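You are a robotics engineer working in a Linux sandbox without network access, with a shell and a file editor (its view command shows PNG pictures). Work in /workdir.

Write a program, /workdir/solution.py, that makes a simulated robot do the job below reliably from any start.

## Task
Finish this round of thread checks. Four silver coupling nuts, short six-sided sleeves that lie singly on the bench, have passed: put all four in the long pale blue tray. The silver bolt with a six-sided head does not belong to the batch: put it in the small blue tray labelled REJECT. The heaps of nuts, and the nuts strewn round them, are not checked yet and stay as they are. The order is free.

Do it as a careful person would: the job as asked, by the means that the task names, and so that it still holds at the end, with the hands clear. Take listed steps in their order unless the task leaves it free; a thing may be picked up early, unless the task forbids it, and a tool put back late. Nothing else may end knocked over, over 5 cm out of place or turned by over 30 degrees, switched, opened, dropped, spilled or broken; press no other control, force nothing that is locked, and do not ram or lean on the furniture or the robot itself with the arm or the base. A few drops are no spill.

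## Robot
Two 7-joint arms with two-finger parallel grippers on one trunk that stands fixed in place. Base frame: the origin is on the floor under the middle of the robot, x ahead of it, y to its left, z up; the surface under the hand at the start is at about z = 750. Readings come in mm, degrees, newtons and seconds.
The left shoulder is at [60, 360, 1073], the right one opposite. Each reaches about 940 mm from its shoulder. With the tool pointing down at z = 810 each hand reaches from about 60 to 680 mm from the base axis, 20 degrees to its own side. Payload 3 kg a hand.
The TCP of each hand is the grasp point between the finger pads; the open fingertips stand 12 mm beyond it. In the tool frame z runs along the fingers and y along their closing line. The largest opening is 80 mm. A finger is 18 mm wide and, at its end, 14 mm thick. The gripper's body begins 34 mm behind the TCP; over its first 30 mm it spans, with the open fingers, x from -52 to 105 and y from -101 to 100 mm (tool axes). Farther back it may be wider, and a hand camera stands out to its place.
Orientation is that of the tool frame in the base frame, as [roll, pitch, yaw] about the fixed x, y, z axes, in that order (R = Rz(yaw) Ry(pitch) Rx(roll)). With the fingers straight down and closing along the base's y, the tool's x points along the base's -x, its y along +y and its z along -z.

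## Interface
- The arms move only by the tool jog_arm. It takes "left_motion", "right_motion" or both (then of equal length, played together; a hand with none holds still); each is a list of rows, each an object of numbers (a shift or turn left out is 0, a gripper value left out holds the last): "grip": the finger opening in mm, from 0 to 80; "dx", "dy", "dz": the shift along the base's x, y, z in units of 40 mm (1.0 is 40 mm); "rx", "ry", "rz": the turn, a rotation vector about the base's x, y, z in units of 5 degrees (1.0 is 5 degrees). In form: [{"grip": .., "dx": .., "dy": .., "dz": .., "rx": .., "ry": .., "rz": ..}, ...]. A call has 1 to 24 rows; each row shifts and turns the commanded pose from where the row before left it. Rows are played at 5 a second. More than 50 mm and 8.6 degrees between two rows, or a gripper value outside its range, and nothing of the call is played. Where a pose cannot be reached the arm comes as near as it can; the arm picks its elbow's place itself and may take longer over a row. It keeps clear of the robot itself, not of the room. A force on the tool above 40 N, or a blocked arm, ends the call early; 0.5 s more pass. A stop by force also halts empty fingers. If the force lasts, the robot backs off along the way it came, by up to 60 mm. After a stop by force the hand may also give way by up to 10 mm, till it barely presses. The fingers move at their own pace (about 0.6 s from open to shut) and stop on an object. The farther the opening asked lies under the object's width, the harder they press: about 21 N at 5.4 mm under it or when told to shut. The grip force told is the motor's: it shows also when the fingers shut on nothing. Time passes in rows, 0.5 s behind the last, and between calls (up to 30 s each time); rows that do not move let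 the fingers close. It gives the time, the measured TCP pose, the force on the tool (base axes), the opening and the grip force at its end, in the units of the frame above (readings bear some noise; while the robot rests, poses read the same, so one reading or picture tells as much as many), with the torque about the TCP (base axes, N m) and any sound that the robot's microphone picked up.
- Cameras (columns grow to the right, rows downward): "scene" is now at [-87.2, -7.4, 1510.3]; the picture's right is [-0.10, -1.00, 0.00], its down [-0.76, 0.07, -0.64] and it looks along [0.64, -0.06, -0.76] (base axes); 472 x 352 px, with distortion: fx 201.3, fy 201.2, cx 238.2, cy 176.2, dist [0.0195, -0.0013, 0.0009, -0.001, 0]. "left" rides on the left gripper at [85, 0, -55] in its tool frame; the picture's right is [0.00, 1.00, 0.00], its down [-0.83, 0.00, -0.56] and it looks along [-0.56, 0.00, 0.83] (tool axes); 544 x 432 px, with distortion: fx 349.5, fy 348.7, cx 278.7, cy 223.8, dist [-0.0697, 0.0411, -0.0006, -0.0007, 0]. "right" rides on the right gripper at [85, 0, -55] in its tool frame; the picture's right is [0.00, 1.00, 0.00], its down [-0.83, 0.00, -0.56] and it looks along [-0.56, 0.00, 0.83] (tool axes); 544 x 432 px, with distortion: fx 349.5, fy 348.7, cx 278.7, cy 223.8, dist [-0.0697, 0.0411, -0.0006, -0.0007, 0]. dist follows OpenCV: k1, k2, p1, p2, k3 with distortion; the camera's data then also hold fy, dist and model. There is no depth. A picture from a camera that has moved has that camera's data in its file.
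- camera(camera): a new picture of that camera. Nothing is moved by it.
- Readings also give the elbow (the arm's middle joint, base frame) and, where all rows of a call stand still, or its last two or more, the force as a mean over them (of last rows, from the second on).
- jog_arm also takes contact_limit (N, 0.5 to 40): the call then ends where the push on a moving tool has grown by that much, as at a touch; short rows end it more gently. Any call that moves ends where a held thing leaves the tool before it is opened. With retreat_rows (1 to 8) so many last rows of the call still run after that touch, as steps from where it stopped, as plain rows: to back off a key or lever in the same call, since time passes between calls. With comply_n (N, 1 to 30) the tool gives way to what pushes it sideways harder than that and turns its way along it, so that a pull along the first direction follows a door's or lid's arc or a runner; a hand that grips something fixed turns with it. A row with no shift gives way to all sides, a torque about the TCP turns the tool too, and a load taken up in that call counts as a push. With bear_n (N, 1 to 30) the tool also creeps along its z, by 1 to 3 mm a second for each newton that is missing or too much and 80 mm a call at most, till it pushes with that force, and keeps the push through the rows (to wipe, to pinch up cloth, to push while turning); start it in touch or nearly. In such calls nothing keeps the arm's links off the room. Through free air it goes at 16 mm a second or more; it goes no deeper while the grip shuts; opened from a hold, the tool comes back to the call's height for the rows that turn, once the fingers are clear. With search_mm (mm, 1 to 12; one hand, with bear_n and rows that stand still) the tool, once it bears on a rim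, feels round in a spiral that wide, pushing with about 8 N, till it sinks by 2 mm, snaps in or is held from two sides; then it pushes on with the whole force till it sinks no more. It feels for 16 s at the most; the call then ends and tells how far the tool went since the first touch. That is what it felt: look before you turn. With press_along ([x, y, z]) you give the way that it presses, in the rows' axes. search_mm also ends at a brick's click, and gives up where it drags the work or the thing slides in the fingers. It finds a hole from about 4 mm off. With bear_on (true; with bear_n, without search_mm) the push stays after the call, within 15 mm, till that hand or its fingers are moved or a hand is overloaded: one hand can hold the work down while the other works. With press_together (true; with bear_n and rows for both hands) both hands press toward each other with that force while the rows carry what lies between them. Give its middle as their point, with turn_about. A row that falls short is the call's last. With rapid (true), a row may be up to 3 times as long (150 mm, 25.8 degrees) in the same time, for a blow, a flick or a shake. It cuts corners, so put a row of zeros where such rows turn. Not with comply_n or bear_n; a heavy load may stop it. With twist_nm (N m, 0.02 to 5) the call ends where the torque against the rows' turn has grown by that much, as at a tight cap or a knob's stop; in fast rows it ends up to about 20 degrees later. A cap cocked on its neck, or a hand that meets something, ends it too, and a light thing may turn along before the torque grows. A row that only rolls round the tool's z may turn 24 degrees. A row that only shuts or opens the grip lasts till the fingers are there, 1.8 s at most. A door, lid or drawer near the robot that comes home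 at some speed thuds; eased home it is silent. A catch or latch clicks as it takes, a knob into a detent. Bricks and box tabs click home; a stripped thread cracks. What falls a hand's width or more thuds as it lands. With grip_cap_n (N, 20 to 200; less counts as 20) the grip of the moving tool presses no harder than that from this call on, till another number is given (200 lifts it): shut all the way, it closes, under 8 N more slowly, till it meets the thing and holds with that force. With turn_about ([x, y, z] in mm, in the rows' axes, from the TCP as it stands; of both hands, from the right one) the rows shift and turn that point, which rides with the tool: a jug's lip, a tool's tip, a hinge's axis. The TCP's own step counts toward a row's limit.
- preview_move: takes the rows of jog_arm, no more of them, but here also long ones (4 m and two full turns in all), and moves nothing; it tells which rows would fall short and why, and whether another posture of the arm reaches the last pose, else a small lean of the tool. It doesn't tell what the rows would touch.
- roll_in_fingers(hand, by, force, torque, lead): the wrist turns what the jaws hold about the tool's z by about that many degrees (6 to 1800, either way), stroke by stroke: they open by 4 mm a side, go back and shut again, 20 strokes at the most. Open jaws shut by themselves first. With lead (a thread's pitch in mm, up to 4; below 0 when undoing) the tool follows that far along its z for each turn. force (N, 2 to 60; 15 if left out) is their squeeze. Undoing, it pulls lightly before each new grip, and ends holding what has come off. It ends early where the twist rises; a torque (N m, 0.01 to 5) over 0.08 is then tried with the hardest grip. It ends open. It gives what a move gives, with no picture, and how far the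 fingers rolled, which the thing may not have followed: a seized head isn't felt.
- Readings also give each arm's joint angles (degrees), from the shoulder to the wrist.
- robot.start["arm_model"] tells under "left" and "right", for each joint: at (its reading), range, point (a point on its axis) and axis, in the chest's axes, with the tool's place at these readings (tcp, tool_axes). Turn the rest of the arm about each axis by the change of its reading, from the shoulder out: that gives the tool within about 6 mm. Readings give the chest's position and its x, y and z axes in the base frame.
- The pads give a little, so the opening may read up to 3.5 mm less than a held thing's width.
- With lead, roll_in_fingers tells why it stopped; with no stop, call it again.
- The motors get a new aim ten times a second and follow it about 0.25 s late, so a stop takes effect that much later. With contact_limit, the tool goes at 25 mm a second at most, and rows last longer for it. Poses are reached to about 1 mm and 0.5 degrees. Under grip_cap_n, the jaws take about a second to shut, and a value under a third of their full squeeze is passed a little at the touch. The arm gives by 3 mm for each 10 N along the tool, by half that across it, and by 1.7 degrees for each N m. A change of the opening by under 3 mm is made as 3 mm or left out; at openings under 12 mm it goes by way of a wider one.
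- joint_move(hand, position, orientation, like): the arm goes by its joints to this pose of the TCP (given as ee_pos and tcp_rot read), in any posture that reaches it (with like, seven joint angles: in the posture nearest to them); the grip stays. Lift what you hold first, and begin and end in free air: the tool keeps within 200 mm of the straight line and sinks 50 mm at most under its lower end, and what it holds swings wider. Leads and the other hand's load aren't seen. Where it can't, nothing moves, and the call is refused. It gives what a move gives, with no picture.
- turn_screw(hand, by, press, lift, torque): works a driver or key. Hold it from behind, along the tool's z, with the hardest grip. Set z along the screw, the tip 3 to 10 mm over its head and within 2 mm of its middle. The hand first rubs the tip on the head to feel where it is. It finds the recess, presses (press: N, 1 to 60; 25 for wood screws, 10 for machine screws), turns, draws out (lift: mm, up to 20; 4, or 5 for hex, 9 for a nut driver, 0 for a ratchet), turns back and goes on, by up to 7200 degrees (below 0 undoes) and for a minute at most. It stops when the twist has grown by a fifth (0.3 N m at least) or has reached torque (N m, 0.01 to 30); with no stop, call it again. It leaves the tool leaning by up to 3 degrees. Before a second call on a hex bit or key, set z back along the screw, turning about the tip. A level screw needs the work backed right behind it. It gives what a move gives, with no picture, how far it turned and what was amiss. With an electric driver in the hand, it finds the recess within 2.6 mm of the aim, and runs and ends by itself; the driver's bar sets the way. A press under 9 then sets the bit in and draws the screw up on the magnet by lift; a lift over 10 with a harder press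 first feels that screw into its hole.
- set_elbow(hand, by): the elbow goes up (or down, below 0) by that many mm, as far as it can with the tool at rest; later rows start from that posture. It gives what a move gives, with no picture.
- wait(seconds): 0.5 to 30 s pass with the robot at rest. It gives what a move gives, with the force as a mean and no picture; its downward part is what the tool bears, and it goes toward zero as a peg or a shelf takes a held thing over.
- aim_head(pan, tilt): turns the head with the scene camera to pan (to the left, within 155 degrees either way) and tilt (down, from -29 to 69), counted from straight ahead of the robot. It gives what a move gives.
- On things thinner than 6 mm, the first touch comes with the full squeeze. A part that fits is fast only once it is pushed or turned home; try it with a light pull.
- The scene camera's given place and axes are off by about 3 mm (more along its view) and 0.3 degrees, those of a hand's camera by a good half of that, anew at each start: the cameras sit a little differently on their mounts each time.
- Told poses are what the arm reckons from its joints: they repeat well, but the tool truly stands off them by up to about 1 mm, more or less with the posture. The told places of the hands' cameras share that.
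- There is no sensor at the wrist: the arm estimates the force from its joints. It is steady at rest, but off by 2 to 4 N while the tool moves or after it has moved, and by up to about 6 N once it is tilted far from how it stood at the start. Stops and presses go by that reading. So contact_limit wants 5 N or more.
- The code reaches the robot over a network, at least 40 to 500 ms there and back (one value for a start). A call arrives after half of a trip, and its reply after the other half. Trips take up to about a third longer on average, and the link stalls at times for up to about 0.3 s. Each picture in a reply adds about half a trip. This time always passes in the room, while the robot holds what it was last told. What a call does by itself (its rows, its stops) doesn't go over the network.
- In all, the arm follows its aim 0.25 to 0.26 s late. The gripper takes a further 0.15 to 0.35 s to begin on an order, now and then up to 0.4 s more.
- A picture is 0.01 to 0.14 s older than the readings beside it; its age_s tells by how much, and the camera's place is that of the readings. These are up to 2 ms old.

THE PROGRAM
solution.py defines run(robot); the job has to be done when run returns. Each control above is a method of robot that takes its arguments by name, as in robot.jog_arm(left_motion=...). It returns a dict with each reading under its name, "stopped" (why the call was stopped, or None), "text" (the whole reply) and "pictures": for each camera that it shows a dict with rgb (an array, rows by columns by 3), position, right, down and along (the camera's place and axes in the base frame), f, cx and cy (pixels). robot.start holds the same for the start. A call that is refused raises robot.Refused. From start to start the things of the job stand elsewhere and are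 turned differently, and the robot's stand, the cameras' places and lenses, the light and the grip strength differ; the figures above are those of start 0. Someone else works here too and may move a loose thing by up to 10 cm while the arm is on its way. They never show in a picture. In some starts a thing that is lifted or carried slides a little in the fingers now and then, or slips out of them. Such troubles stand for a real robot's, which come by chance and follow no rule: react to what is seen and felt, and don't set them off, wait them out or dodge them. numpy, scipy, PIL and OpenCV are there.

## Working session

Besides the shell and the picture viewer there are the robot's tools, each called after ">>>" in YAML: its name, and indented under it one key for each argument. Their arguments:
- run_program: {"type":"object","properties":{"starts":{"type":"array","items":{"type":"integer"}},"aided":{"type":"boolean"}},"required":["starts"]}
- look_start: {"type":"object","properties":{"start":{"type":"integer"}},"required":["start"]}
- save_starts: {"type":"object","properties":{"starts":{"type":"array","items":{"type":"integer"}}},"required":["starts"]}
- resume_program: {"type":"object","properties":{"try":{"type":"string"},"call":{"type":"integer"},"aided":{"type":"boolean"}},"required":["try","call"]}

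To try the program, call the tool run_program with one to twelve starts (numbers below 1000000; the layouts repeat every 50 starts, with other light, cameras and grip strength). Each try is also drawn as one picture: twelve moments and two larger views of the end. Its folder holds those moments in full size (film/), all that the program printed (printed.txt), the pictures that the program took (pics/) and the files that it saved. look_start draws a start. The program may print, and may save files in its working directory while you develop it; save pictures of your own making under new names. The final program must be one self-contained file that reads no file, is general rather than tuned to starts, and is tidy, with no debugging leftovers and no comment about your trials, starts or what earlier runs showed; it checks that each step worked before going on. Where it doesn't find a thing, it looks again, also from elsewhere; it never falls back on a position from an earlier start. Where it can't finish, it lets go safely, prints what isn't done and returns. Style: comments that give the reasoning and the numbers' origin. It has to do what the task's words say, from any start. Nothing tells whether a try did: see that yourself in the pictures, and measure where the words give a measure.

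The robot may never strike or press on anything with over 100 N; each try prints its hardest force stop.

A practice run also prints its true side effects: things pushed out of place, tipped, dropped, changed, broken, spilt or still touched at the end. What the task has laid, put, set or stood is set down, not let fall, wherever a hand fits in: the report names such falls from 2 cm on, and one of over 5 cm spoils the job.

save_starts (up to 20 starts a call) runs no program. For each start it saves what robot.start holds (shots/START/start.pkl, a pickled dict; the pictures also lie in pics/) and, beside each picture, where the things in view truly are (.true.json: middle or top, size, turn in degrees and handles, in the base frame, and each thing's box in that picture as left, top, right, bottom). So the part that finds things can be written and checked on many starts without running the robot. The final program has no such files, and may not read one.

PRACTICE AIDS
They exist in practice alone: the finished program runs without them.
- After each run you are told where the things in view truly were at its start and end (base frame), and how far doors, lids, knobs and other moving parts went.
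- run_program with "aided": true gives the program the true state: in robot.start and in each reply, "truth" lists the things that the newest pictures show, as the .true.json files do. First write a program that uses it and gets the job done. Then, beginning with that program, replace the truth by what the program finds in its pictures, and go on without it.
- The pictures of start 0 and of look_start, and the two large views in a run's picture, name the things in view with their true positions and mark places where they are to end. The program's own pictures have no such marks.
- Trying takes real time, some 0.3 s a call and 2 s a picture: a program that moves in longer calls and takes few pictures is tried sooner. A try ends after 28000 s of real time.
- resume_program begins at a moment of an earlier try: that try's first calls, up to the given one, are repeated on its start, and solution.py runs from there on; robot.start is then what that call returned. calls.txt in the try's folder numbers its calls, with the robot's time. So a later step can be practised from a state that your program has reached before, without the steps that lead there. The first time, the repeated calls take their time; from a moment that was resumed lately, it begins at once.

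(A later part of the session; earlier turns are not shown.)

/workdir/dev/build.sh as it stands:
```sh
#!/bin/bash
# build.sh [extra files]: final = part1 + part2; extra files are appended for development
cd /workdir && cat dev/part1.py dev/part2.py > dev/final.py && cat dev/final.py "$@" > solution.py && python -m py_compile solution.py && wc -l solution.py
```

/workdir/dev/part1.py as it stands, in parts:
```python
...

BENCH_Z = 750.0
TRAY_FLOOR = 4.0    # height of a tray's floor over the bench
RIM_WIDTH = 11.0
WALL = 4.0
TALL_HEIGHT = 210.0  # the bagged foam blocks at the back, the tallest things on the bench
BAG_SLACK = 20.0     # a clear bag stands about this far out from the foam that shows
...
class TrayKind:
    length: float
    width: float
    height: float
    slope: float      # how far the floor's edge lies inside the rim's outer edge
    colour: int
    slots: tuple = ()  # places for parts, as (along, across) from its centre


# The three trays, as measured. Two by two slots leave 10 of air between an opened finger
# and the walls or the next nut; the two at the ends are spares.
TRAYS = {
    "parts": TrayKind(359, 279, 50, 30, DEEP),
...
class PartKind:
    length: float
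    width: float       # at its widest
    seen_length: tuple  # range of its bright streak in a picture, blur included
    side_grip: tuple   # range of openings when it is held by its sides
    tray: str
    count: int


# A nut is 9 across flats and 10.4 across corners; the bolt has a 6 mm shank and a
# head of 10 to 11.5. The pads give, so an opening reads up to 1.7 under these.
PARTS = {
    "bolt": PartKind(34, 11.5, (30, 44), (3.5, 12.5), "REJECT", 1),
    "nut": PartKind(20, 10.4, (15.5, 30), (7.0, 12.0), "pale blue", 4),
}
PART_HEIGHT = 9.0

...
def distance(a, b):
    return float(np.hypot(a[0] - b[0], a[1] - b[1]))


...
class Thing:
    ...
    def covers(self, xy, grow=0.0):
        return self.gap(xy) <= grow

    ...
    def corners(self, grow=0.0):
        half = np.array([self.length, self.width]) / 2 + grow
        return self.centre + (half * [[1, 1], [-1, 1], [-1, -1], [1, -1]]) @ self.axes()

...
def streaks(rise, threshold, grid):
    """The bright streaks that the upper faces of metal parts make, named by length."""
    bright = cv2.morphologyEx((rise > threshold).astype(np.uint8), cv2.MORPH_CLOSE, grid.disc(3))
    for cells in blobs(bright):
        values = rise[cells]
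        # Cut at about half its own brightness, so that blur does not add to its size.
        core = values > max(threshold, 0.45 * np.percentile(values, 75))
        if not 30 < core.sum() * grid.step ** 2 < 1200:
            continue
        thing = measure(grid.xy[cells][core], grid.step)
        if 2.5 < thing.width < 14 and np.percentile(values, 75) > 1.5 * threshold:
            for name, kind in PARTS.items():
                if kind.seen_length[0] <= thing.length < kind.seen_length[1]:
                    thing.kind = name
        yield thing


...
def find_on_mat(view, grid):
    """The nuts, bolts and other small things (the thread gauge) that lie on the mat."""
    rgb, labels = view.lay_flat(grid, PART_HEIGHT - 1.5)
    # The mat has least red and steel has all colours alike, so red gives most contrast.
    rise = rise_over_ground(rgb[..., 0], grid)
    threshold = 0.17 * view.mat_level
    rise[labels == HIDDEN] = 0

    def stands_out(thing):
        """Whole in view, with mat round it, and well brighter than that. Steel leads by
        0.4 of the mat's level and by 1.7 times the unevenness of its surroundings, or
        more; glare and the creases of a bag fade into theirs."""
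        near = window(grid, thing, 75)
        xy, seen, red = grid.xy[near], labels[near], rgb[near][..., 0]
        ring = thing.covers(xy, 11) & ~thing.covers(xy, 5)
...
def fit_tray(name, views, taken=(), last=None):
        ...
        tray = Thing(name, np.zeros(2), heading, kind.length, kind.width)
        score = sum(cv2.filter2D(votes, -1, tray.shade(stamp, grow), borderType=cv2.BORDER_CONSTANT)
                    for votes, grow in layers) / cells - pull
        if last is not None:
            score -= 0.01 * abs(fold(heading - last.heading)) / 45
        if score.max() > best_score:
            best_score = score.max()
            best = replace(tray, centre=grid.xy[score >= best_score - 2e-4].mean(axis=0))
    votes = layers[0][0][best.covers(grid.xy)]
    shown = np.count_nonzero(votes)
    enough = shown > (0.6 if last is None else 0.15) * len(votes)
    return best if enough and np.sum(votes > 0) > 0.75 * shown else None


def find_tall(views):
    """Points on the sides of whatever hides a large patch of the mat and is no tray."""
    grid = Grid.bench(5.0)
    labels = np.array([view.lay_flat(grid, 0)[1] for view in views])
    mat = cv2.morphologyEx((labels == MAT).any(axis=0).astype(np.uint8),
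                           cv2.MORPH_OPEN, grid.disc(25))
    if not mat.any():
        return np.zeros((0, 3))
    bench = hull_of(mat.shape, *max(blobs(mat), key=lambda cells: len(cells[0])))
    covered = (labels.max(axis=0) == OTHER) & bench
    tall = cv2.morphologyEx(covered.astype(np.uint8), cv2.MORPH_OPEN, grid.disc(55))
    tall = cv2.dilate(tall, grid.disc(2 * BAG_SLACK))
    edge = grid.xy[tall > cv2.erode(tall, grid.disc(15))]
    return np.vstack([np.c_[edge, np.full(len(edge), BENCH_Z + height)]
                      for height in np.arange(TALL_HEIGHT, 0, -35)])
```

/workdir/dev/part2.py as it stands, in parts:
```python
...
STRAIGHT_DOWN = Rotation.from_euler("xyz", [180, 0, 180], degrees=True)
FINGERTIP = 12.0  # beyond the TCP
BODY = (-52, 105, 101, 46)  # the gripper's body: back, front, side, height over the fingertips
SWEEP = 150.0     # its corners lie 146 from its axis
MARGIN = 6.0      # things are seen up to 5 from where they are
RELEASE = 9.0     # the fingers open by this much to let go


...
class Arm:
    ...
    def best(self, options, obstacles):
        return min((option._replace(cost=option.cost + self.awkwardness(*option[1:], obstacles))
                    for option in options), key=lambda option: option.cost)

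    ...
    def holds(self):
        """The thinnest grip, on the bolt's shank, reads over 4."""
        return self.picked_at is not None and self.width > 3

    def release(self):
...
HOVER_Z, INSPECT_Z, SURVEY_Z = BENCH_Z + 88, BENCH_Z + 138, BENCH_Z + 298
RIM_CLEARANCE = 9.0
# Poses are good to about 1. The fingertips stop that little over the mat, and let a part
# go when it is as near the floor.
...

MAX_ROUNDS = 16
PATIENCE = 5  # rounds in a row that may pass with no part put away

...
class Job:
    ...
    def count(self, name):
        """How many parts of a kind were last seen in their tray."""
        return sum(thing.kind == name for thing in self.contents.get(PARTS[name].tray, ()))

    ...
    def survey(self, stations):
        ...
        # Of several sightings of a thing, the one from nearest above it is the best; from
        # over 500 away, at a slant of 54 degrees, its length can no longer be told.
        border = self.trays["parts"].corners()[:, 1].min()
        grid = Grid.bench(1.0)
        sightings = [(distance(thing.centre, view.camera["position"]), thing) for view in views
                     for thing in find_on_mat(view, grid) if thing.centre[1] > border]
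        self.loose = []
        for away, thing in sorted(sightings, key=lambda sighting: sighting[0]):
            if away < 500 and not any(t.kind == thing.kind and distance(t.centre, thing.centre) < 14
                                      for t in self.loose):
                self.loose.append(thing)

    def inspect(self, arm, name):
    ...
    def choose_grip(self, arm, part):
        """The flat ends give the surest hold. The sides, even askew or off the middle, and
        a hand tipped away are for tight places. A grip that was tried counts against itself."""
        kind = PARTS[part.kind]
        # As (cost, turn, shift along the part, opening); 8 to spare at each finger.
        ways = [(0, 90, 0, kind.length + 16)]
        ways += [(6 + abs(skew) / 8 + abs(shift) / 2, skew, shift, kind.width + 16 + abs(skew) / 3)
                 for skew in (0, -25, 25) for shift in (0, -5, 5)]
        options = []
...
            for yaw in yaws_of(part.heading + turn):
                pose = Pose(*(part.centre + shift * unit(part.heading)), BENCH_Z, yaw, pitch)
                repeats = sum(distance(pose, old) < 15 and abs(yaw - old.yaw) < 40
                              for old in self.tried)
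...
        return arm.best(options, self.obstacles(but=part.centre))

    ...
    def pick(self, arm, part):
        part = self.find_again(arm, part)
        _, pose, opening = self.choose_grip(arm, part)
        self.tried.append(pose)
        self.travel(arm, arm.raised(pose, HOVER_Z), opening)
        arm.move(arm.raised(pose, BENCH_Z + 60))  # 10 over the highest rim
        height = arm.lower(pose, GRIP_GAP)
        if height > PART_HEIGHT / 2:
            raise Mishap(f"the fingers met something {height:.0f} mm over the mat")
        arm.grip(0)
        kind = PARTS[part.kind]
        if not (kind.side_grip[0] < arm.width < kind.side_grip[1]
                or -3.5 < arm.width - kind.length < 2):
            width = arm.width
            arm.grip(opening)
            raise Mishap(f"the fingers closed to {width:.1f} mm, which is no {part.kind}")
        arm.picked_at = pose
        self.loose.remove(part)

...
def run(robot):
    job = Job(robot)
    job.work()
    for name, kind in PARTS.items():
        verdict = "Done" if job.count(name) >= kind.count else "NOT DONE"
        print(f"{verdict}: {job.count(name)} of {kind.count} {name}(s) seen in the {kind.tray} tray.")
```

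>>> run_program:
  starts: [103,111,104]

```text
start 103: the program ran to its end; ended at 476 s after 232 calls; force stops 0; side effects: none; picture: runs/011_start103/film.png
truly, at the start (base frame, mm): pale blue tray middle [362.0, -315.0, 770.0], turned -90.0 degrees; coupling nut middle [500.0, 120.0, 754.0], turned 10.0 degrees; reject tray middle [690.0, 355.0, 772.0], turned -81.0 degrees; shallow parts tray middle [605.0, -322.0, 775.0], turned 9.0 degrees; thread gauge middle [418.0, 400.0, 754.0], turned -90.0 degrees; black fabric pouch middle [703.0, -518.0, 838.0]; wide clear plastic bag middle [750.0, 30.0, 835.0]; wide black foam block middle [750.0, 30.0, 819.0], turned -82.0 degrees; narrow clear plastic bag middle [867.0, -470.0, 868.0]; narrow black foam block middle [867.0, -475.0, 849.0], turned -90.0 degrees
truly, at the end (base frame, mm): coupling nut middle [376.0, -339.0, 758.0], turned -179.0 degrees; pale blue tray middle [361.0, -314.0, 770.0], turned -90.0 degrees; coupling nut middle [348.0, -339.0, 758.0], turned -180.0 degrees; coupling nut middle [374.0, -284.0, 758.0], turned -90.0 degrees; coupling nut middle [349.0, -287.0, 758.0], turned -89.0 degrees; 30 mm hex bolt middle [690.0, 356.0, 757.0], turned -80.0 degrees; reject tray middle [690.0, 355.0, 772.0], turned -81.0 degrees; thread gauge middle [418.0, 400.0, 754.0], turned -90.0 degrees; shallow parts tray middle [605.0, -322.0, 775.0], turned 9.0 degrees; black fabric pouch middle [703.0, -518.0, 838.0]
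Done: 1 of 1 bolt(s) seen in the REJECT tray.
Done: 4 of 4 nut(s) seen in the pale blue tray.

start 111: the program ran to its end; ended at 352 s after 208 calls; force stops 1, the hardest at 40 N; side effects: none; picture: runs/011_start111/film.png
truly, at the start (base frame, mm): pale blue tray middle [362.0, -315.0, 770.0], turned -90.0 degrees; coupling nut middle [500.0, 120.0, 754.0], turned 10.0 degrees; reject tray middle [675.0, 335.0, 772.0], turned -179.0 degrees; thread gauge middle [418.0, 400.0, 754.0], turned -90.0 degrees; shallow parts tray middle [605.0, -322.0, 775.0], turned 9.0 degrees; wide clear plastic bag middle [750.0, 30.0, 835.0]; wide black foam block middle [750.0, 30.0, 819.0], turned -82.0 degrees; black fabric pouch middle [703.0, -518.0, 838.0]; narrow clear plastic bag middle [867.0, -470.0, 868.0]; narrow black foam block middle [867.0, -475.0, 849.0], turned -90.0 degrees
truly, at the end (base frame, mm): coupling nut middle [372.0, -341.0, 758.0], turned -180.0 degrees; pale blue tray middle [362.0, -315.0, 770.0], turned -90.0 degrees; coupling nut middle [341.0, -288.0, 758.0], turned -90.0 degrees; coupling nut middle [340.0, -339.0, 758.0], turned -1.0 degrees; coupling nut middle [367.0, -288.0, 758.0], turned -2.0 degrees; 30 mm hex bolt middle [675.0, 334.0, 757.0], turned 2.0 degrees; reject tray middle [675.0, 335.0, 772.0], turned -179.0 degrees; thread gauge middle [418.0, 400.0, 754.0], turned -90.0 degrees; shallow parts tray middle [605.0, -322.0, 775.0], turned 9.0 degrees; black fabric pouch middle [703.0, -518.0, 838.0]
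Done: 1 of 1 bolt(s) seen in the REJECT tray.
Done: 4 of 4 nut(s) seen in the pale blue tray.

start 104: the program ran to its end; ended at 508 s after 241 calls; force stops 0; side effects: none; picture: runs/011_start104/film.png
truly, at the start (base frame, mm): coupling nut middle [570.0, 50.0, 754.0], turned -90.0 degrees; pale blue tray middle [412.0, -265.0, 770.0], turned -90.0 degrees; coupling nut middle [450.0, 110.0, 754.0], turned -50.0 degrees; coupling nut middle [550.0, 170.0, 754.0], turned 10.0 degrees; coupling nut middle [430.0, 0.0, 754.0], turned 50.0 degrees; 30 mm hex bolt middle [413.0, 229.0, 754.0], turned -90.0 degrees; reject tray middle [618.0, 384.0, 772.0], turned 146.0 degrees; thread gauge middle [468.0, 450.0, 754.0], turned -90.0 degrees; shallow parts tray middle [655.0, -272.0, 775.0], turned 9.0 degrees
truly, at the end (base frame, mm): coupling nut middle [427.0, -238.0, 758.0], turned -180.0 degrees; pale blue tray middle [412.0, -265.0, 770.0], turned -90.0 degrees; coupling nut middle [400.0, -289.0, 758.0], turned -180.0 degrees; coupling nut middle [396.0, -238.0, 758.0], turned -91.0 degrees; coupling nut middle [428.0, -293.0, 758.0], turned -90.0 degrees; 30 mm hex bolt middle [623.0, 380.0, 757.0], turned -30.0 degrees; reject tray middle [618.0, 384.0, 772.0], turned 146.0 degrees; thread gauge middle [468.0, 450.0, 754.0], turned -90.0 degrees
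Setback: the fingers met something 5 mm over the mat.
Done: 1 of 1 bolt(s) seen in the REJECT tray.
Done: 4 of 4 nut(s) seen in the pale blue tray.
```

```bash
cd /workdir; cat > dev/brief.sh <<'EOF'
#!/bin/bash
for r in "$@"; do echo "== $r"; if grep -q "SETUP done" $r/dbg.txt; then sed -n '/SETUP done/,$p' $r/dbg.txt; else cat $r/dbg.txt; fi | grep -v "^move\|   fit\|look \|REJECT@.*bolt@.*x[45]$\|^raise_elbow\|^grip [1-9]" | cut -c1-300 | sed 's/parts@.*146x126 \(bolt\|nut\|other\)/… \1/; s/the force on the tool changed.*//'; done
EOF
chmod +x dev/brief.sh; dev/brief.sh runs/011_start104; grep -B4 -A3 "passed its limit" runs/011_start111/dbg.txt | cut -c1-220; grep -B1 raise_elbow runs/011_start104/dbg.txt | cut -c1-330
```

```text
== runs/011_start104
SETUP done
survey … nut@(388 -128)h-61:22x9 nut@(425 -127)h1:22x7 bolt@(470 424)h2:39x5 other@(469 447)h-0:93x12 nut@(554 -119)h14:22x7 nut@(611 -110)h-75:22x11 tall 852
inspect REJECT@(618 382)h56:146x126
find_again bolt@(470 424)h2:39x5 -> bolt@(468 425)h-3:35x5 3.5 (468 425 750 -93 0)
lower (468 425 750 -93 0) height 0.8 w49.8 F(-1 0 2)
grip 0 -> 33.1
lower (618 382 754 -34 0) height 2.9 w33.0 F(-1 1 1)
inspect pale blue@(412 -263)h90:241x108
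choose_view (577 -113 838 14 -15) for grip (554 -119 750 104 -15)
find_again nut@(554 -119)h14:22x7 -> nut@(552 -118)h14:21x6 8.4 (552 -118 750 104 -15)
lower (552 -118 750 104 -15) height 1.2 w36.0 F(0 1 2)
grip 0 -> 19.6
lower (399 -289 754 0 0) height 3.3 w19.6 F(0 -2 0)
inspect pale blue@(412 -265)h90:241x108 nut@(402 -290)h-88:20x4
choose_view (634 -105 838 9 -15) for grip (611 -108 750 99 -15)
find_again nut@(611 -108)h-81:21x9 -> nut@(612 -108)h-80:20x6 14.3 (612 -108 750 100 -15)
lower (612 -108 750 100 -15) height 1.5 w26.6 F(0 1 0)
grip 0 -> 9.2
play STOP stopped in row 6 (right hand): 
lower (425 -291 754 0 0) height 6.6 w7.9 F(-1 -0 0)
inspect pale blue@(412 -263)h90:241x108 nut@(403 -290)h90:19x5 nut@(432 -294)h-0:20x5
choose_view (446 -139 838 -29 -15) for grip (425 -127 750 91 -15)
find_again nut@(425 -127)h1:22x7 -> nut@(424 -127)h-0:20x7 16.1 (424 -127 750 90 -15)
play STOP stopped in row 8 (right hand): 
lower (424 -127 750 90 -15) height 5.1 w35.5 F(0 -1 -3)
survey … nut@(388 -128)h-63:22x9 nut@(425 -128)h1:22x7 other@(469 447)h-0:93x12 tall 846
inspect pale blue@(412 -264)h90:241x108 nut@(403 -290)h-90:20x5 nut@(432 -294)h-1:20x5
choose_view (406 -136 838 -33 -15) for grip (386 -123 750 117 -15)
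find_again nut@(388 -128)h-63:22x9 -> nut@(388 -127)h-62:22x7 19.4 (385 -123 750 118 -15)
lower (385 -123 750 118 -15) height 1.5 w25.9 F(-0 1 2)
grip 0 -> 9.2
play STOP stopped in row 5 (right hand): 
lower (399 -238 754 0 0) height 6.2 w9.2 F(0 -1 -0)
inspect pale blue@(412 -264)h90:241x108 nut@(399 -239)h-2:19x5 nut@(403 -290)h-89:19x5 nut@(432 -294)h-0:20x5
choose_view (445 -140 838 -30 -15) for grip (425 -128 750 90 -15)
find_again nut@(425 -128)h-0:20x6 -> nut@(424 -127)h-0:20x7 16.1 (424 -127 750 90 -15)
lower (424 -127 750 90 -15) height 2.2 w36.1 F(1 -1 1)
grip 0 -> 19.3
play STOP stopped in row 6 (right hand): 
lower (425 -238 754 0 0) height 4.3 w19.3 F(-0 1 -1)
inspect pale blue@(412 -264)h90:241x108 nut@(399 -239)h-1:20x5 nut@(403 -290)h90:20x5 nut@(432 -294)h1:20x5 nut@(430 -239)h88:19x5
survey … other@(469 447)h-0:93x12 tall 858
inspect pale blue@(412 -263)h90:241x108 nut@(399 -239)h0:20x5 nut@(403 -290)h90:19x5 nut@(432 -294)h-0:20x5 nut@(430 -239)h89:20x5
cpu 44.194731191
lower (399 60 750 62 0) height 1.3 w35.8 F(1 0 0)
grip 0 -> 9.5
move 82.9 right (398 60 799 62 -0) at (398 60 799 62 -0) w9.5 q(41 25 10 129 -9 27 -5) lean 0
move 85.7 right (360 60 799 62 -0) (360 -170 799 70 0) (420 -170 799 70 0) at (421 -170 800 70 -0) w9.5 q(18 11 8 154 -6 15 -38) lean 0
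play STOP stopped in row 7 (right hand): the force on the tool passed its limit at 40 N (the readings are from after the stop); the commande
move 90.6 right (421 -170 756 70 0) at (421 -170 756 70 -0) w9.5 q(24 20 3 152 -7 8 -37) lean 0
lower (420 -170 750 70 0) height 3.6 w9.5 F(-0 -1 1)
grip 18 -> 18.5
move 13.8 left (300 390 1049 -0 -0) (320 480 1048 0 0) (320 480 1048 0 0) at (320 480 1048 -0 -0) w80.0 q(-9 -51 -14 162 -12 68 -14) lean 0
raise_elbow 15.1 left q(-18 -50 -6 162 -5 67 -20) e(-121 309 1340) at (321 480 1048 -0 -0) None 'time_s: 15.1\nleft_ee_pos: [320.6, 480.1, 1059.8]\nleft_tcp_rot: [179.9, -0.2, 179.9]\nleft_ft_force: [0.4, -0.4, 0.6]\nleft_torque: [0.1, 0.16, -0.17]\nle'
--
move 23.2 right (300 -390 1048 0 -0) (320 -480 1048 -0 0) (320 -480 1048 -0 0) at (320 -480 1048 0 -0) w80.0 q(8 -56 -29 161 -25 73 -2) lean 0
raise_elbow 24.7 right q(-10 -51 -14 162 -11 68 -15) e(-135 -345 1335) at (321 -480 1048 0 -0) None 'time_s: 24.7\nleft_ee_pos: [320.6, 480.5, 1059.7]\nleft_tcp_rot: [179.9, -0.2, 179.9]\nleft_ft_force: [0.3, 1.5, 0.8]\nleft_torque: [-0.14, 0.07, 0.03]\nle'
--
move 195.8 left (300 390 1048 0 -0) (320 480 1048 0 0) (320 480 1048 0 0) at (320 480 1049 -0 0) w79.8 q(-27 -50 2 163 2 67 -26) lean 0
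raise_elbow 197.1 left q(-27 -50 2 163 2 67 -26) e(-106 272 1340) at (321 480 1048 -0 0) None 'time_s: 197.1\nleft_ee_pos: [321.1, 480.3, 1060.0]\nleft_tcp_rot: [179.7, 0.2, 179.9]\nleft_ft_force: [0.0, 1.3, 1.7]\nleft_torque: [-0.16, -0.04, -0.09]\n'
--
move 205.3 right (300 -390 1049 -0 0) (320 -480 1048 -0 0) (320 -480 1048 -0 0) at (320 -480 1047 0 0) w80.0 q(-4 -52 -19 162 -16 69 -10) lean 0
raise_elbow 206.7 right q(-9 -51 -14 162 -12 68 -14) e(-137 -349 1333) at (320 -480 1047 0 0) None 'time_s: 206.7\nleft_ee_pos: [320.9, 480.0, 1060.1]\nleft_tcp_rot: [179.7, 0.2, 180.0]\nleft_ft_force: [-0.6, 1.0, 1.6]\nleft_torque: [0.0, -0.15, 0.07]\nle'
--
move 358.2 left (301 389 1048 -0 -0) (320 480 1048 0 0) (320 480 1048 0 0) at (320 481 1048 -0 0) w80.0 q(-21 -50 -4 163 -4 67 -22) lean 0
raise_elbow 359.4 left q(-21 -50 -4 163 -4 67 -22) e(-118 298 1340) at (320 481 1048 -0 0) None 'time_s: 359.4\nleft_ee_pos: [320.4, 481.1, 1059.8]\nleft_tcp_rot: [179.4, 0.1, 179.9]\nleft_ft_force: [-1.1, 0.5, 2.0]\nleft_torque: [-0.14, -0.31, 0.08]\n'
--
move 367.6 right (301 -390 1048 0 -0) (320 -480 1048 -0 0) (320 -480 1048 -0 0) at (320 -481 1048 0 0) w80.0 q(-22 -50 -3 163 -3 67 -23) lean 0
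raise_elbow 368.7 right q(-22 -50 -3 163 -3 67 -23) e(-117 -294 1340) at (320 -481 1048 0 0) None 'time_s: 368.7\nleft_ee_pos: [320.0, 480.7, 1060.2]\nleft_tcp_rot: [179.4, 0.1, 179.9]\nleft_ft_force: [-0.7, 0.3, 1.6]\nleft_torque: [-0.09, -0.17, 0.03]\n'
--
move 473.6 left (300 390 1048 0 -0) (320 480 1048 0 0) (320 480 1048 0 0) at (320 480 1049 0 -0) w80.0 q(-19 -50 -5 162 -4 68 -21) lean 0
raise_elbow 474.7 left q(-19 -50 -5 162 -4 67 -21) e(-120 305 1340) at (320 480 1049 0 -0) None 'time_s: 474.7\nleft_ee_pos: [320.5, 479.7, 1060.5]\nleft_tcp_rot: [179.8, -0.2, -179.9]\nleft_ft_force: [-0.2, 1.4, 1.5]\nleft_torque: [-0.15, -0.08, -0.1'
--
move 482.7 right (300 -390 1048 0 -0) (320 -480 1048 -0 0) (320 -480 1048 -0 0) at (321 -480 1049 -0 -0) w79.6 q(-24 -50 -1 162 -1 67 -24) lean 0
raise_elbow 483.8 right q(-24 -50 -1 162 -1 67 -24) e(-112 -285 1341) at (321 -480 1049 -0 -0) None 'time_s: 483.8\nleft_ee_pos: [320.6, 479.7, 1060.5]\nleft_tcp_rot: [179.8, -0.2, -179.9]\nleft_ft_force: [0.1, 0.3, 1.2]\nleft_torque: [0.05, -0.06, -0.08]'
```

```bash
cd /workdir; python - <<'EOF'
def edit(path, pairs):
    p=open(path).read()
    for a,b in pairs:
        assert p.count(a)==1,(p.count(a),a)
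        p=p.replace(a,b)
    open(path,'w').write(p)
edit('dev/part1.py',[
('''BENCH_Z = 750.0
TRAY_FLOOR = 4.0    # height of a tray's floor over the bench
RIM_WIDTH = 11.0
WALL = 4.0
''','''# Sizes are those of the things themselves. Where the things stand is found in the pictures.
BENCH_Z = 750.0      # the robot's stand is fixed in height
TRAY_FLOOR = 4.0     # height of a tray's floor over the bench
RIM_WIDTH = 11.0     # the flat top of a tray's wall
WALL = 4.0           # the wall's thickness at its foot
'''),
('''    slope: float      # how far the floor's edge lies inside the rim's outer edge
''','''    slope: float       # how far the floor's edge lies inside the rim's outer edge
'''),
('''# The three trays, as measured. Two by two slots leave 10 of air between an opened finger
# and the walls or the next nut; the two at the ends are spares.
''','''# Two by two slots leave 10 of air between an opened finger and the walls or the next nut;
# the two at the ends are spares.
'''),
('''    width: float       # at its widest
    seen_length: tuple  # range of its bright streak in a picture, blur included
    side_grip: tuple   # range of openings when it is held by its sides
''','''    thinnest: float
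    widest: float
    seen_length: tuple  # range of its bright streak in a picture, blur included
'''),
('''# A nut is 9 across flats and 10.4 across corners; the bolt has a 6 mm shank and a
# head of 10 to 11.5. The pads give, so an opening reads up to 1.7 under these.
PARTS = {
    "bolt": PartKind(34, 11.5, (30, 44), (3.5, 12.5), "REJECT", 1),
    "nut": PartKind(20, 10.4, (15.5, 30), (7.0, 12.0), "pale blue", 4),
}
''','''# The bolt has a shank of 6 by 30 under a head of 4 by 11.5; a nut is 9 across its flats and
# 10.4 across its corners. Length is what tells them apart in a picture.
PARTS = {
    "bolt": PartKind(34, 6, 11.5, (30, 44), "REJECT", 1),
    "nut": PartKind(20, 9, 10.4, (15.5, 30), "pale blue", 4),
}
'''),
('''        if not 30 < core.sum() * grid.step ** 2 < 1200:
            continue
''','''        if not 30 < core.sum() * grid.step ** 2 < 1200:  # a part shows 60 to 300 square mm
            continue
'''),
('''    threshold = 0.17 * view.mat_level
''','''    threshold = 0.17 * view.mat_level  # over the grain, and under half of a dull face
'''),
('''    votes = layers[0][0][best.covers(grid.xy)]
''','''
    # Enough of it must be in view, and three quarters of that must have its colour.
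    votes = layers[0][0][best.covers(grid.xy)]
'''),
('''    """Points on the sides of whatever hides a large patch of the mat and is no tray."""
''','''    """Points on the sides of whatever is no tray and hides a patch of mat over 55 wide,
    which is more than any part or the gauge does."""
'''),
])
edit('dev/part2.py',[
('''RELEASE = 9.0     # the fingers open by this much to let go
''','''PAD_GIVE = 3.5    # an opening may read that much under the width of what is held
RELEASE = 9.0     # opening by this much frees the part by 2.7 a side, or more
'''),
('''FINGERTIP = 12.0  # beyond the TCP
BODY = (-52, 105, 101, 46)  # the gripper's body: back, front, side, height over the fingertips
''','''# The gripper's sizes are from the robot's description.
FINGERTIP = 12.0  # beyond the TCP
BODY = (-52, 105, 101, 46)  # the gripper's body: back, front, side, height over the fingertips
'''),
('''        """The thinnest grip, on the bolt's shank, reads over 4."""
        return self.picked_at is not None and self.width > 3
''','''        """Empty fingers shut to 0; the thinnest grip, on the bolt's shank, reads 2.5 or more."""
        return self.picked_at is not None and self.width > 2
'''),
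('''RIM_CLEARANCE = 9.0
''','''# The fingertips pass this far over a rim, and a part hangs 1.5 under them. Any higher,
# and a part that slips would fall over 50 into the REJECT tray.
RIM_CLEARANCE = 8.0
'''),
('''        ways += [(6 + abs(skew) / 8 + abs(shift) / 2, skew, shift, kind.width + 16 + abs(skew) / 3)
''','''        ways += [(6 + abs(skew) / 8 + abs(shift) / 2, skew, shift, kind.widest + 16 + abs(skew) / 3)
'''),
('''        if not (kind.side_grip[0] < arm.width < kind.side_grip[1]
                or -3.5 < arm.width - kind.length < 2):
''','''        sizes = (kind.length, kind.thinnest, kind.widest)
        if not any(-PAD_GIVE < arm.width - size < 2 for size in sizes):
'''),
('''            if away < 500 and not any(t.kind == thing.kind and distance(t.centre, thing.centre) < 14
                                      for t in self.loose):
                self.loose.append(thing)
''','''            twins = (t.kind == thing.kind and distance(t.centre, thing.centre) < 14
                     for t in self.loose)
            if away < 500 and not any(twins):
                self.loose.append(thing)
'''),
('''        verdict = "Done" if job.count(name) >= kind.count else "NOT DONE"
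        print(f"{verdict}: {job.count(name)} of {kind.count} {name}(s) seen in the {kind.tray} tray.")
''','''        seen = job.count(name)
        verdict = "Done" if seen >= kind.count else "NOT DONE"
        print(f"{verdict}: {seen} of {kind.count} {name}(s) seen in the {kind.tray} tray.")
'''),
('''MAX_ROUNDS = 16
''','''MAX_ROUNDS = 16  # two setbacks for each part still leave rounds to spare
'''),
])
EOF
dev/build.sh; awk 'length>100{print FILENAME": "FNR": "length}' solution.py; python -m pyflakes solution.py 2>&1 | head; sed -n '/^def tray_points/,$p' solution.py
```

```text
880 solution.py
python3.13: No module named pyflakes
def tray_points(tray):
    """Points on a tray's rim and on its sloping walls."""
    kind = TRAYS[tray.kind]
    rings = ((kind.height, 0), (kind.height, RIM_WIDTH),
             (kind.height / 2, (kind.slope + RIM_WIDTH) / 2), (10, kind.slope - 2))
    return np.vstack([tray.outline(height, -inset) for height, inset in rings])


def yaws_of(heading):
    """The yaws, within a half turn either way, that close the fingers across a heading."""
    return [fold(heading, middle) for middle in (-90, 90)]


class Job:
    """What is known of the bench, and the steps that clear it."""

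    def __init__(self, robot):
        self.arms = {side: Arm(robot, side) for side in SHOULDERS}
        self.trays = {}
        self.contents = {}  # what each tray held when it was last inspected
        self.loose = []     # small things on the mat
        self.tall = np.zeros((0, 3))
        self.tried = []     # the poses of all grips so far

    def count(self, name):
        """How many parts of a kind were last seen in their tray."""
        return sum(thing.kind == name for thing in self.contents.get(PARTS[name].tray, ()))

    def missing(self):
        return sum(max(0, kind.count - self.count(name)) for name, kind in PARTS.items())

    def other_trays(self, name):
        return [tray for tray in self.trays.values() if tray.kind != name]

    def obstacles(self, but=None):
        """Points on all that is known, except for what lies at the place `but`."""
        small = [t.outline(PART_HEIGHT) for t in self.loose
                 if but is None or distance(t.centre, but) > 12]
        inside = [t.outline(TRAY_FLOOR + PART_HEIGHT) for things in self.contents.values()
                  for t in things]
        return np.vstack([self.tall, *small, *inside, *map(tray_points, self.trays.values())])

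    def route(self, start, goal, keep_off=()):
        """Three legs: back toward the robot, across, and out to the goal. The tall things
        stand at the back, so the hand backs off until it can turn and cross clear of them."""
        if distance(start, goal) < 15 and abs(start.yaw - goal.yaw) < 15:
            return [goal]
        for lane in np.linspace(max(start.x, goal.x), min(start.x, goal.x, FRONT_LANE) - 20, 40):
            first, second = (pose._replace(x=min(pose.x, lane)) for pose in (start, goal))
            path = np.linspace(first[:2], second[:2], 40)
            gaps = np.linalg.norm(path[:, None] - self.tall[:, :2], axis=-1)
            if (gaps > SWEEP).all() and not any(t.covers(path, 35).any() for t in keep_off):
                break
        return [first, second, goal]

    def travel(self, arm, goal, opening=None):
        arm.move(*self.route(arm.pose(), goal), opening=opening)

    def go_to_station(self, arm, station):
        x, y, yaw = station
        self.travel(arm, Pose(x, arm.outward * y, SURVEY_Z, arm.outward * yaw), opening=80)

    def carry(self, arm, spot):
        """Takes the held part to just over a spot. It stays as low as the rims allow and
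        goes round the other trays, so that a part that slips can be picked up again."""
        start = arm.pose()
        others = [tray for tray in self.trays.values() if not tray.covers(spot[:2])]
        legs = self.route(start, spot, keep_off=others)
        path = np.vstack([np.linspace(a[:2], b[:2], 40) for a, b in pairwise([start, *legs])])
        rims = [TRAYS[t.kind].height for t in self.trays.values() if t.covers(path, 30).any()]
        z = BENCH_Z + max(rims, default=PART_HEIGHT) + RIM_CLEARANCE + arm.dip(spot, arm.width)
        arm.rise(z)
        arm.move(*(leg._replace(z=z) for leg in legs[:-1]), arm.raised(spot, z))
        if not arm.holds():
            raise Mishap("the part has slipped out of the fingers")

    def survey(self, stations):
        """Maps the bench anew from above."""
        views = []
        for arm in self.arms.values():
            for station in stations:
                self.go_to_station(arm, station)
                views.append(arm.look())
            self.go_to_station(arm, REST)
            arm.raise_elbow()
        self.tall = find_tall(views)
        # The large parts tray comes first, so that the small one is not fitted inside it.
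        for name in TRAYS:
            tray = fit_tray(name, views, self.other_trays(name) if name != "parts" else ())
            if tray is not None:
                self.trays[name] = tray
            elif name not in self.trays:
                raise Mishap(f"the {name} tray is not to be seen")

        # The heaps and the nuts strewn round them lie to the right of the parts tray.
        # Of several sightings of a thing, the one from nearest above it is the best; from
        # over 500 away, at a slant of 54 degrees, its length can no longer be told.
        border = self.trays["parts"].corners()[:, 1].min()
        grid = Grid.bench(1.0)
        sightings = [(distance(thing.centre, view.camera["position"]), thing) for view in views
                     for thing in find_on_mat(view, grid) if thing.centre[1] > border]
        self.loose = []
        for away, thing in sorted(sightings, key=lambda sighting: sighting[0]):
            twins = (t.kind == thing.kind and distance(t.centre, thing.centre) < 14
                     for t in self.loose)
            if away < 500 and not any(twins):
                self.loose.append(thing)

    def inspect(self, arm, name):
        """Looks into a tray from over its middle, following it if it has been moved."""
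        for _ in range(3):
            tray = self.trays[name]
            options = [Option(cost, Pose(*tray.centre, INSPECT_Z, yaw), 80)
                       for cost, turn in ((0, 90), (10 * (tray.length / tray.width - 1), 0))
                       for yaw in yaws_of(tray.heading + turn)]
            arm.rise(HOVER_Z)
            self.travel(arm, arm.best(options, self.obstacles()).pose, None if arm.holds() else 80)
            view = arm.look()
            seen = fit_tray(name, [view], self.other_trays(name), tray)
            if seen is None:
                break
            self.trays[name], self.contents[name] = seen, find_in_tray(view, seen)
            if distance(seen.centre, tray.centre) < 20:
                return
        raise Mishap(f"the {name} tray is not where it was")

    def choose_grip(self, arm, part):
        """The flat ends give the surest hold. The sides, even askew or off the middle, and
        a hand tipped away are for tight places. A grip that was tried counts against itself."""
        kind = PARTS[part.kind]
        # As (cost, turn, shift along the part, opening); 8 to spare at each finger.
        ways = [(0, 90, 0, kind.length + 16)]
        ways += [(6 + abs(skew) / 8 + abs(shift) / 2, skew, shift, kind.widest + 16 + abs(skew) / 3)
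                 for skew in (0, -25, 25) for shift in (0, -5, 5)]
        options = []
        for (cost, turn, shift, opening), pitch in product(ways, (0, 15, -15)):
            for yaw in yaws_of(part.heading + turn):
                pose = Pose(*(part.centre + shift * unit(part.heading)), BENCH_Z, yaw, pitch)
                repeats = sum(distance(pose, old) < 15 and abs(yaw - old.yaw) < 40
                              for old in self.tried)
                options.append(Option(cost + abs(pitch) / 4 + 8 * repeats, pose, opening))
        return arm.best(options, self.obstacles(but=part.centre))

    def choose_view(self, arm, part, grip, blind):
        """A pose for a close look: over the grip, but turned if a rim would be in the way
        or the part did not show from there. The line of sight passes the height of the
        rims 25 short of the part, which needs as much bare mat round it."""
        options = []
        for turn in range(-180, 180, 30):
            yaw = grip.pose.yaw + turn
            room = min(tray.gap(part.centre - 25 * unit(yaw)) for tray in self.trays.values())
            cost = max(0, 25 - room) + abs(turn) / 15 + 30 * sum(abs(yaw - b) < 50 for b in blind)
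            pose = arm.raised(grip.pose._replace(yaw=yaw), HOVER_Z)
            options.append(Option(cost, pose, grip.opening))
        return arm.best(options, self.obstacles()).pose

    def find_again(self, arm, part):
        """Hovers over a part until a close look shows it where the hand expects it."""
        blind = []
        for _ in range(4):
            grip = self.choose_grip(arm, part)
            view = self.choose_view(arm, part, grip, blind)
            self.travel(arm, view, grip.opening)
            near = [thing for thing in find_on_mat(arm.look(), Grid.around(part.centre, 130, 0.7))
                    if distance(thing.centre, part.centre) < 60]
            self.loose = near + [t for t in self.loose if distance(t.centre, part.centre) >= 60]
            alike = [thing for thing in near if thing.kind == part.kind]
            if alike:
                last, part = part, min(alike, key=lambda t: distance(t.centre, part.centre))
                if (distance(part.centre, last.centre) < 12
                        and abs(fold(part.heading - last.heading)) < 20):
                    return part
            elif blind:
                break
            else:
                blind.append(view.yaw)
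        self.tried.append(grip.pose)
        raise Mishap(f"no {part.kind} lies where the survey showed one")

    def pick(self, arm, part):
        part = self.find_again(arm, part)
        _, pose, opening = self.choose_grip(arm, part)
        self.tried.append(pose)
        self.travel(arm, arm.raised(pose, HOVER_Z), opening)
        arm.move(arm.raised(pose, BENCH_Z + 60))  # 10 over the highest rim
        height = arm.lower(pose, GRIP_GAP)
        if height > PART_HEIGHT / 2:
            raise Mishap(f"the fingers met something {height:.0f} mm over the mat")
        arm.grip(0)
        kind = PARTS[part.kind]
        sizes = (kind.length, kind.thinnest, kind.widest)
        if not any(-PAD_GIVE < arm.width - size < 2 for size in sizes):
            width = arm.width
            arm.grip(opening)
            raise Mishap(f"the fingers closed to {width:.1f} mm, which is no {part.kind}")
        arm.picked_at = pose
        self.loose.remove(part)

    def place(self, arm, name):
        """Sets the held part down on a free slot, once a look shows the tray still there."""
        for _ in range(3):
            tray = self.trays[name]
            options = [Option(0.3 * order + abs(turn - 90) / 30,
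                              Pose(*(tray.centre + slot @ tray.axes()), BENCH_Z + TRAY_FLOOR, yaw),
                              arm.width + RELEASE)
                       for order, slot in enumerate(np.array(TRAYS[name].slots))
                       for turn in range(0, 180, 30) for yaw in yaws_of(tray.heading + turn)]
            spot = arm.best(options, self.obstacles()).pose
            self.carry(arm, spot)
            # So low down only part of the tray shows, which fixes it to about 12 mm and
            # may mix up its long and short sides.
            seen = fit_tray(name, [arm.look()], self.other_trays(name), tray)
            if (seen is not None and distance(seen.centre, tray.centre) < 15
                    and abs(fold(2 * (seen.heading - tray.heading))) < 20):
                # A part that has slid down in the fingers touches early, but a rim earlier still.
                height = arm.lower(spot, RELEASE_GAP)
                if not arm.holds():
                    raise Mishap("the part has slipped out of the fingers")
                if height < 15:
                    arm.release()
                    return
            self.inspect(arm, name)
        raise Mishap(f"no free floor was found in the {name} tray")

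    def put_away(self, name):
        """Takes the loose parts of one kind to their tray, with the hand on the tray's side."""
        tray = PARTS[name].tray
        arm = self.arms["left" if self.trays[tray].centre[1] > 0 else "right"]
        self.inspect(arm, tray)
        while parts := [thing for thing in self.loose if thing.kind == name]:
            before = self.count(name)
            # The easiest first; what has given trouble waits for the others.
            self.pick(arm, min(parts, key=lambda part: self.choose_grip(arm, part).cost
                               + 20 * sum(distance(part.centre, old) < 15 for old in self.tried)))
            self.place(arm, tray)
            self.inspect(arm, tray)
            if self.count(name) <= before:
                raise Mishap(f"the {name} does not show in the {tray} tray")

    def stand_back(self, arm):
        """Lays down what the hand still holds, where it came from if it can, and goes to rest."""
        if arm.holds():
            self.attempt(self.carry, arm, arm.picked_at)
        if arm.holds():
            arm.lower(arm.raised(arm.pose(), BENCH_Z), RELEASE_GAP)
            arm.release()
        arm.picked_at = None
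        arm.rise(HOVER_Z)
        self.go_to_station(arm, REST)

    def attempt(self, step, *arguments):
        try:
            step(*arguments)
        except Mishap as mishap:
            print(f"Setback: {mishap}.")

    def clear_hands(self):
        for arm in self.arms.values():
            self.attempt(self.stand_back, arm)

    def work(self):
        """Goes round until a round that began with nothing missing finds it still so."""
        self.clear_hands()
        in_vain = 0
        for _ in range(MAX_ROUNDS):
            before = self.missing()
            self.attempt(self.survey, STATIONS[:2 + 2 * in_vain])
            self.clear_hands()
            if len(self.trays) == len(TRAYS):
                for name in PARTS:
                    self.attempt(self.put_away, name)
                    self.clear_hands()
            after = self.missing()
            in_vain = 0 if after < before else in_vain + 1
            if before == after == 0 or in_vain == PATIENCE:
                return


def run(robot):
    job = Job(robot)
    job.work()
    for name, kind in PARTS.items():
        seen = job.count(name)
        verdict = "Done" if seen >= kind.count else "NOT DONE"
        print(f"{verdict}: {seen} of {kind.count} {name}(s) seen in the {kind.tray} tray.")
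```

```bash
cd /workdir; dev/build.sh dev/shim.py
```

```text
929 solution.py
```

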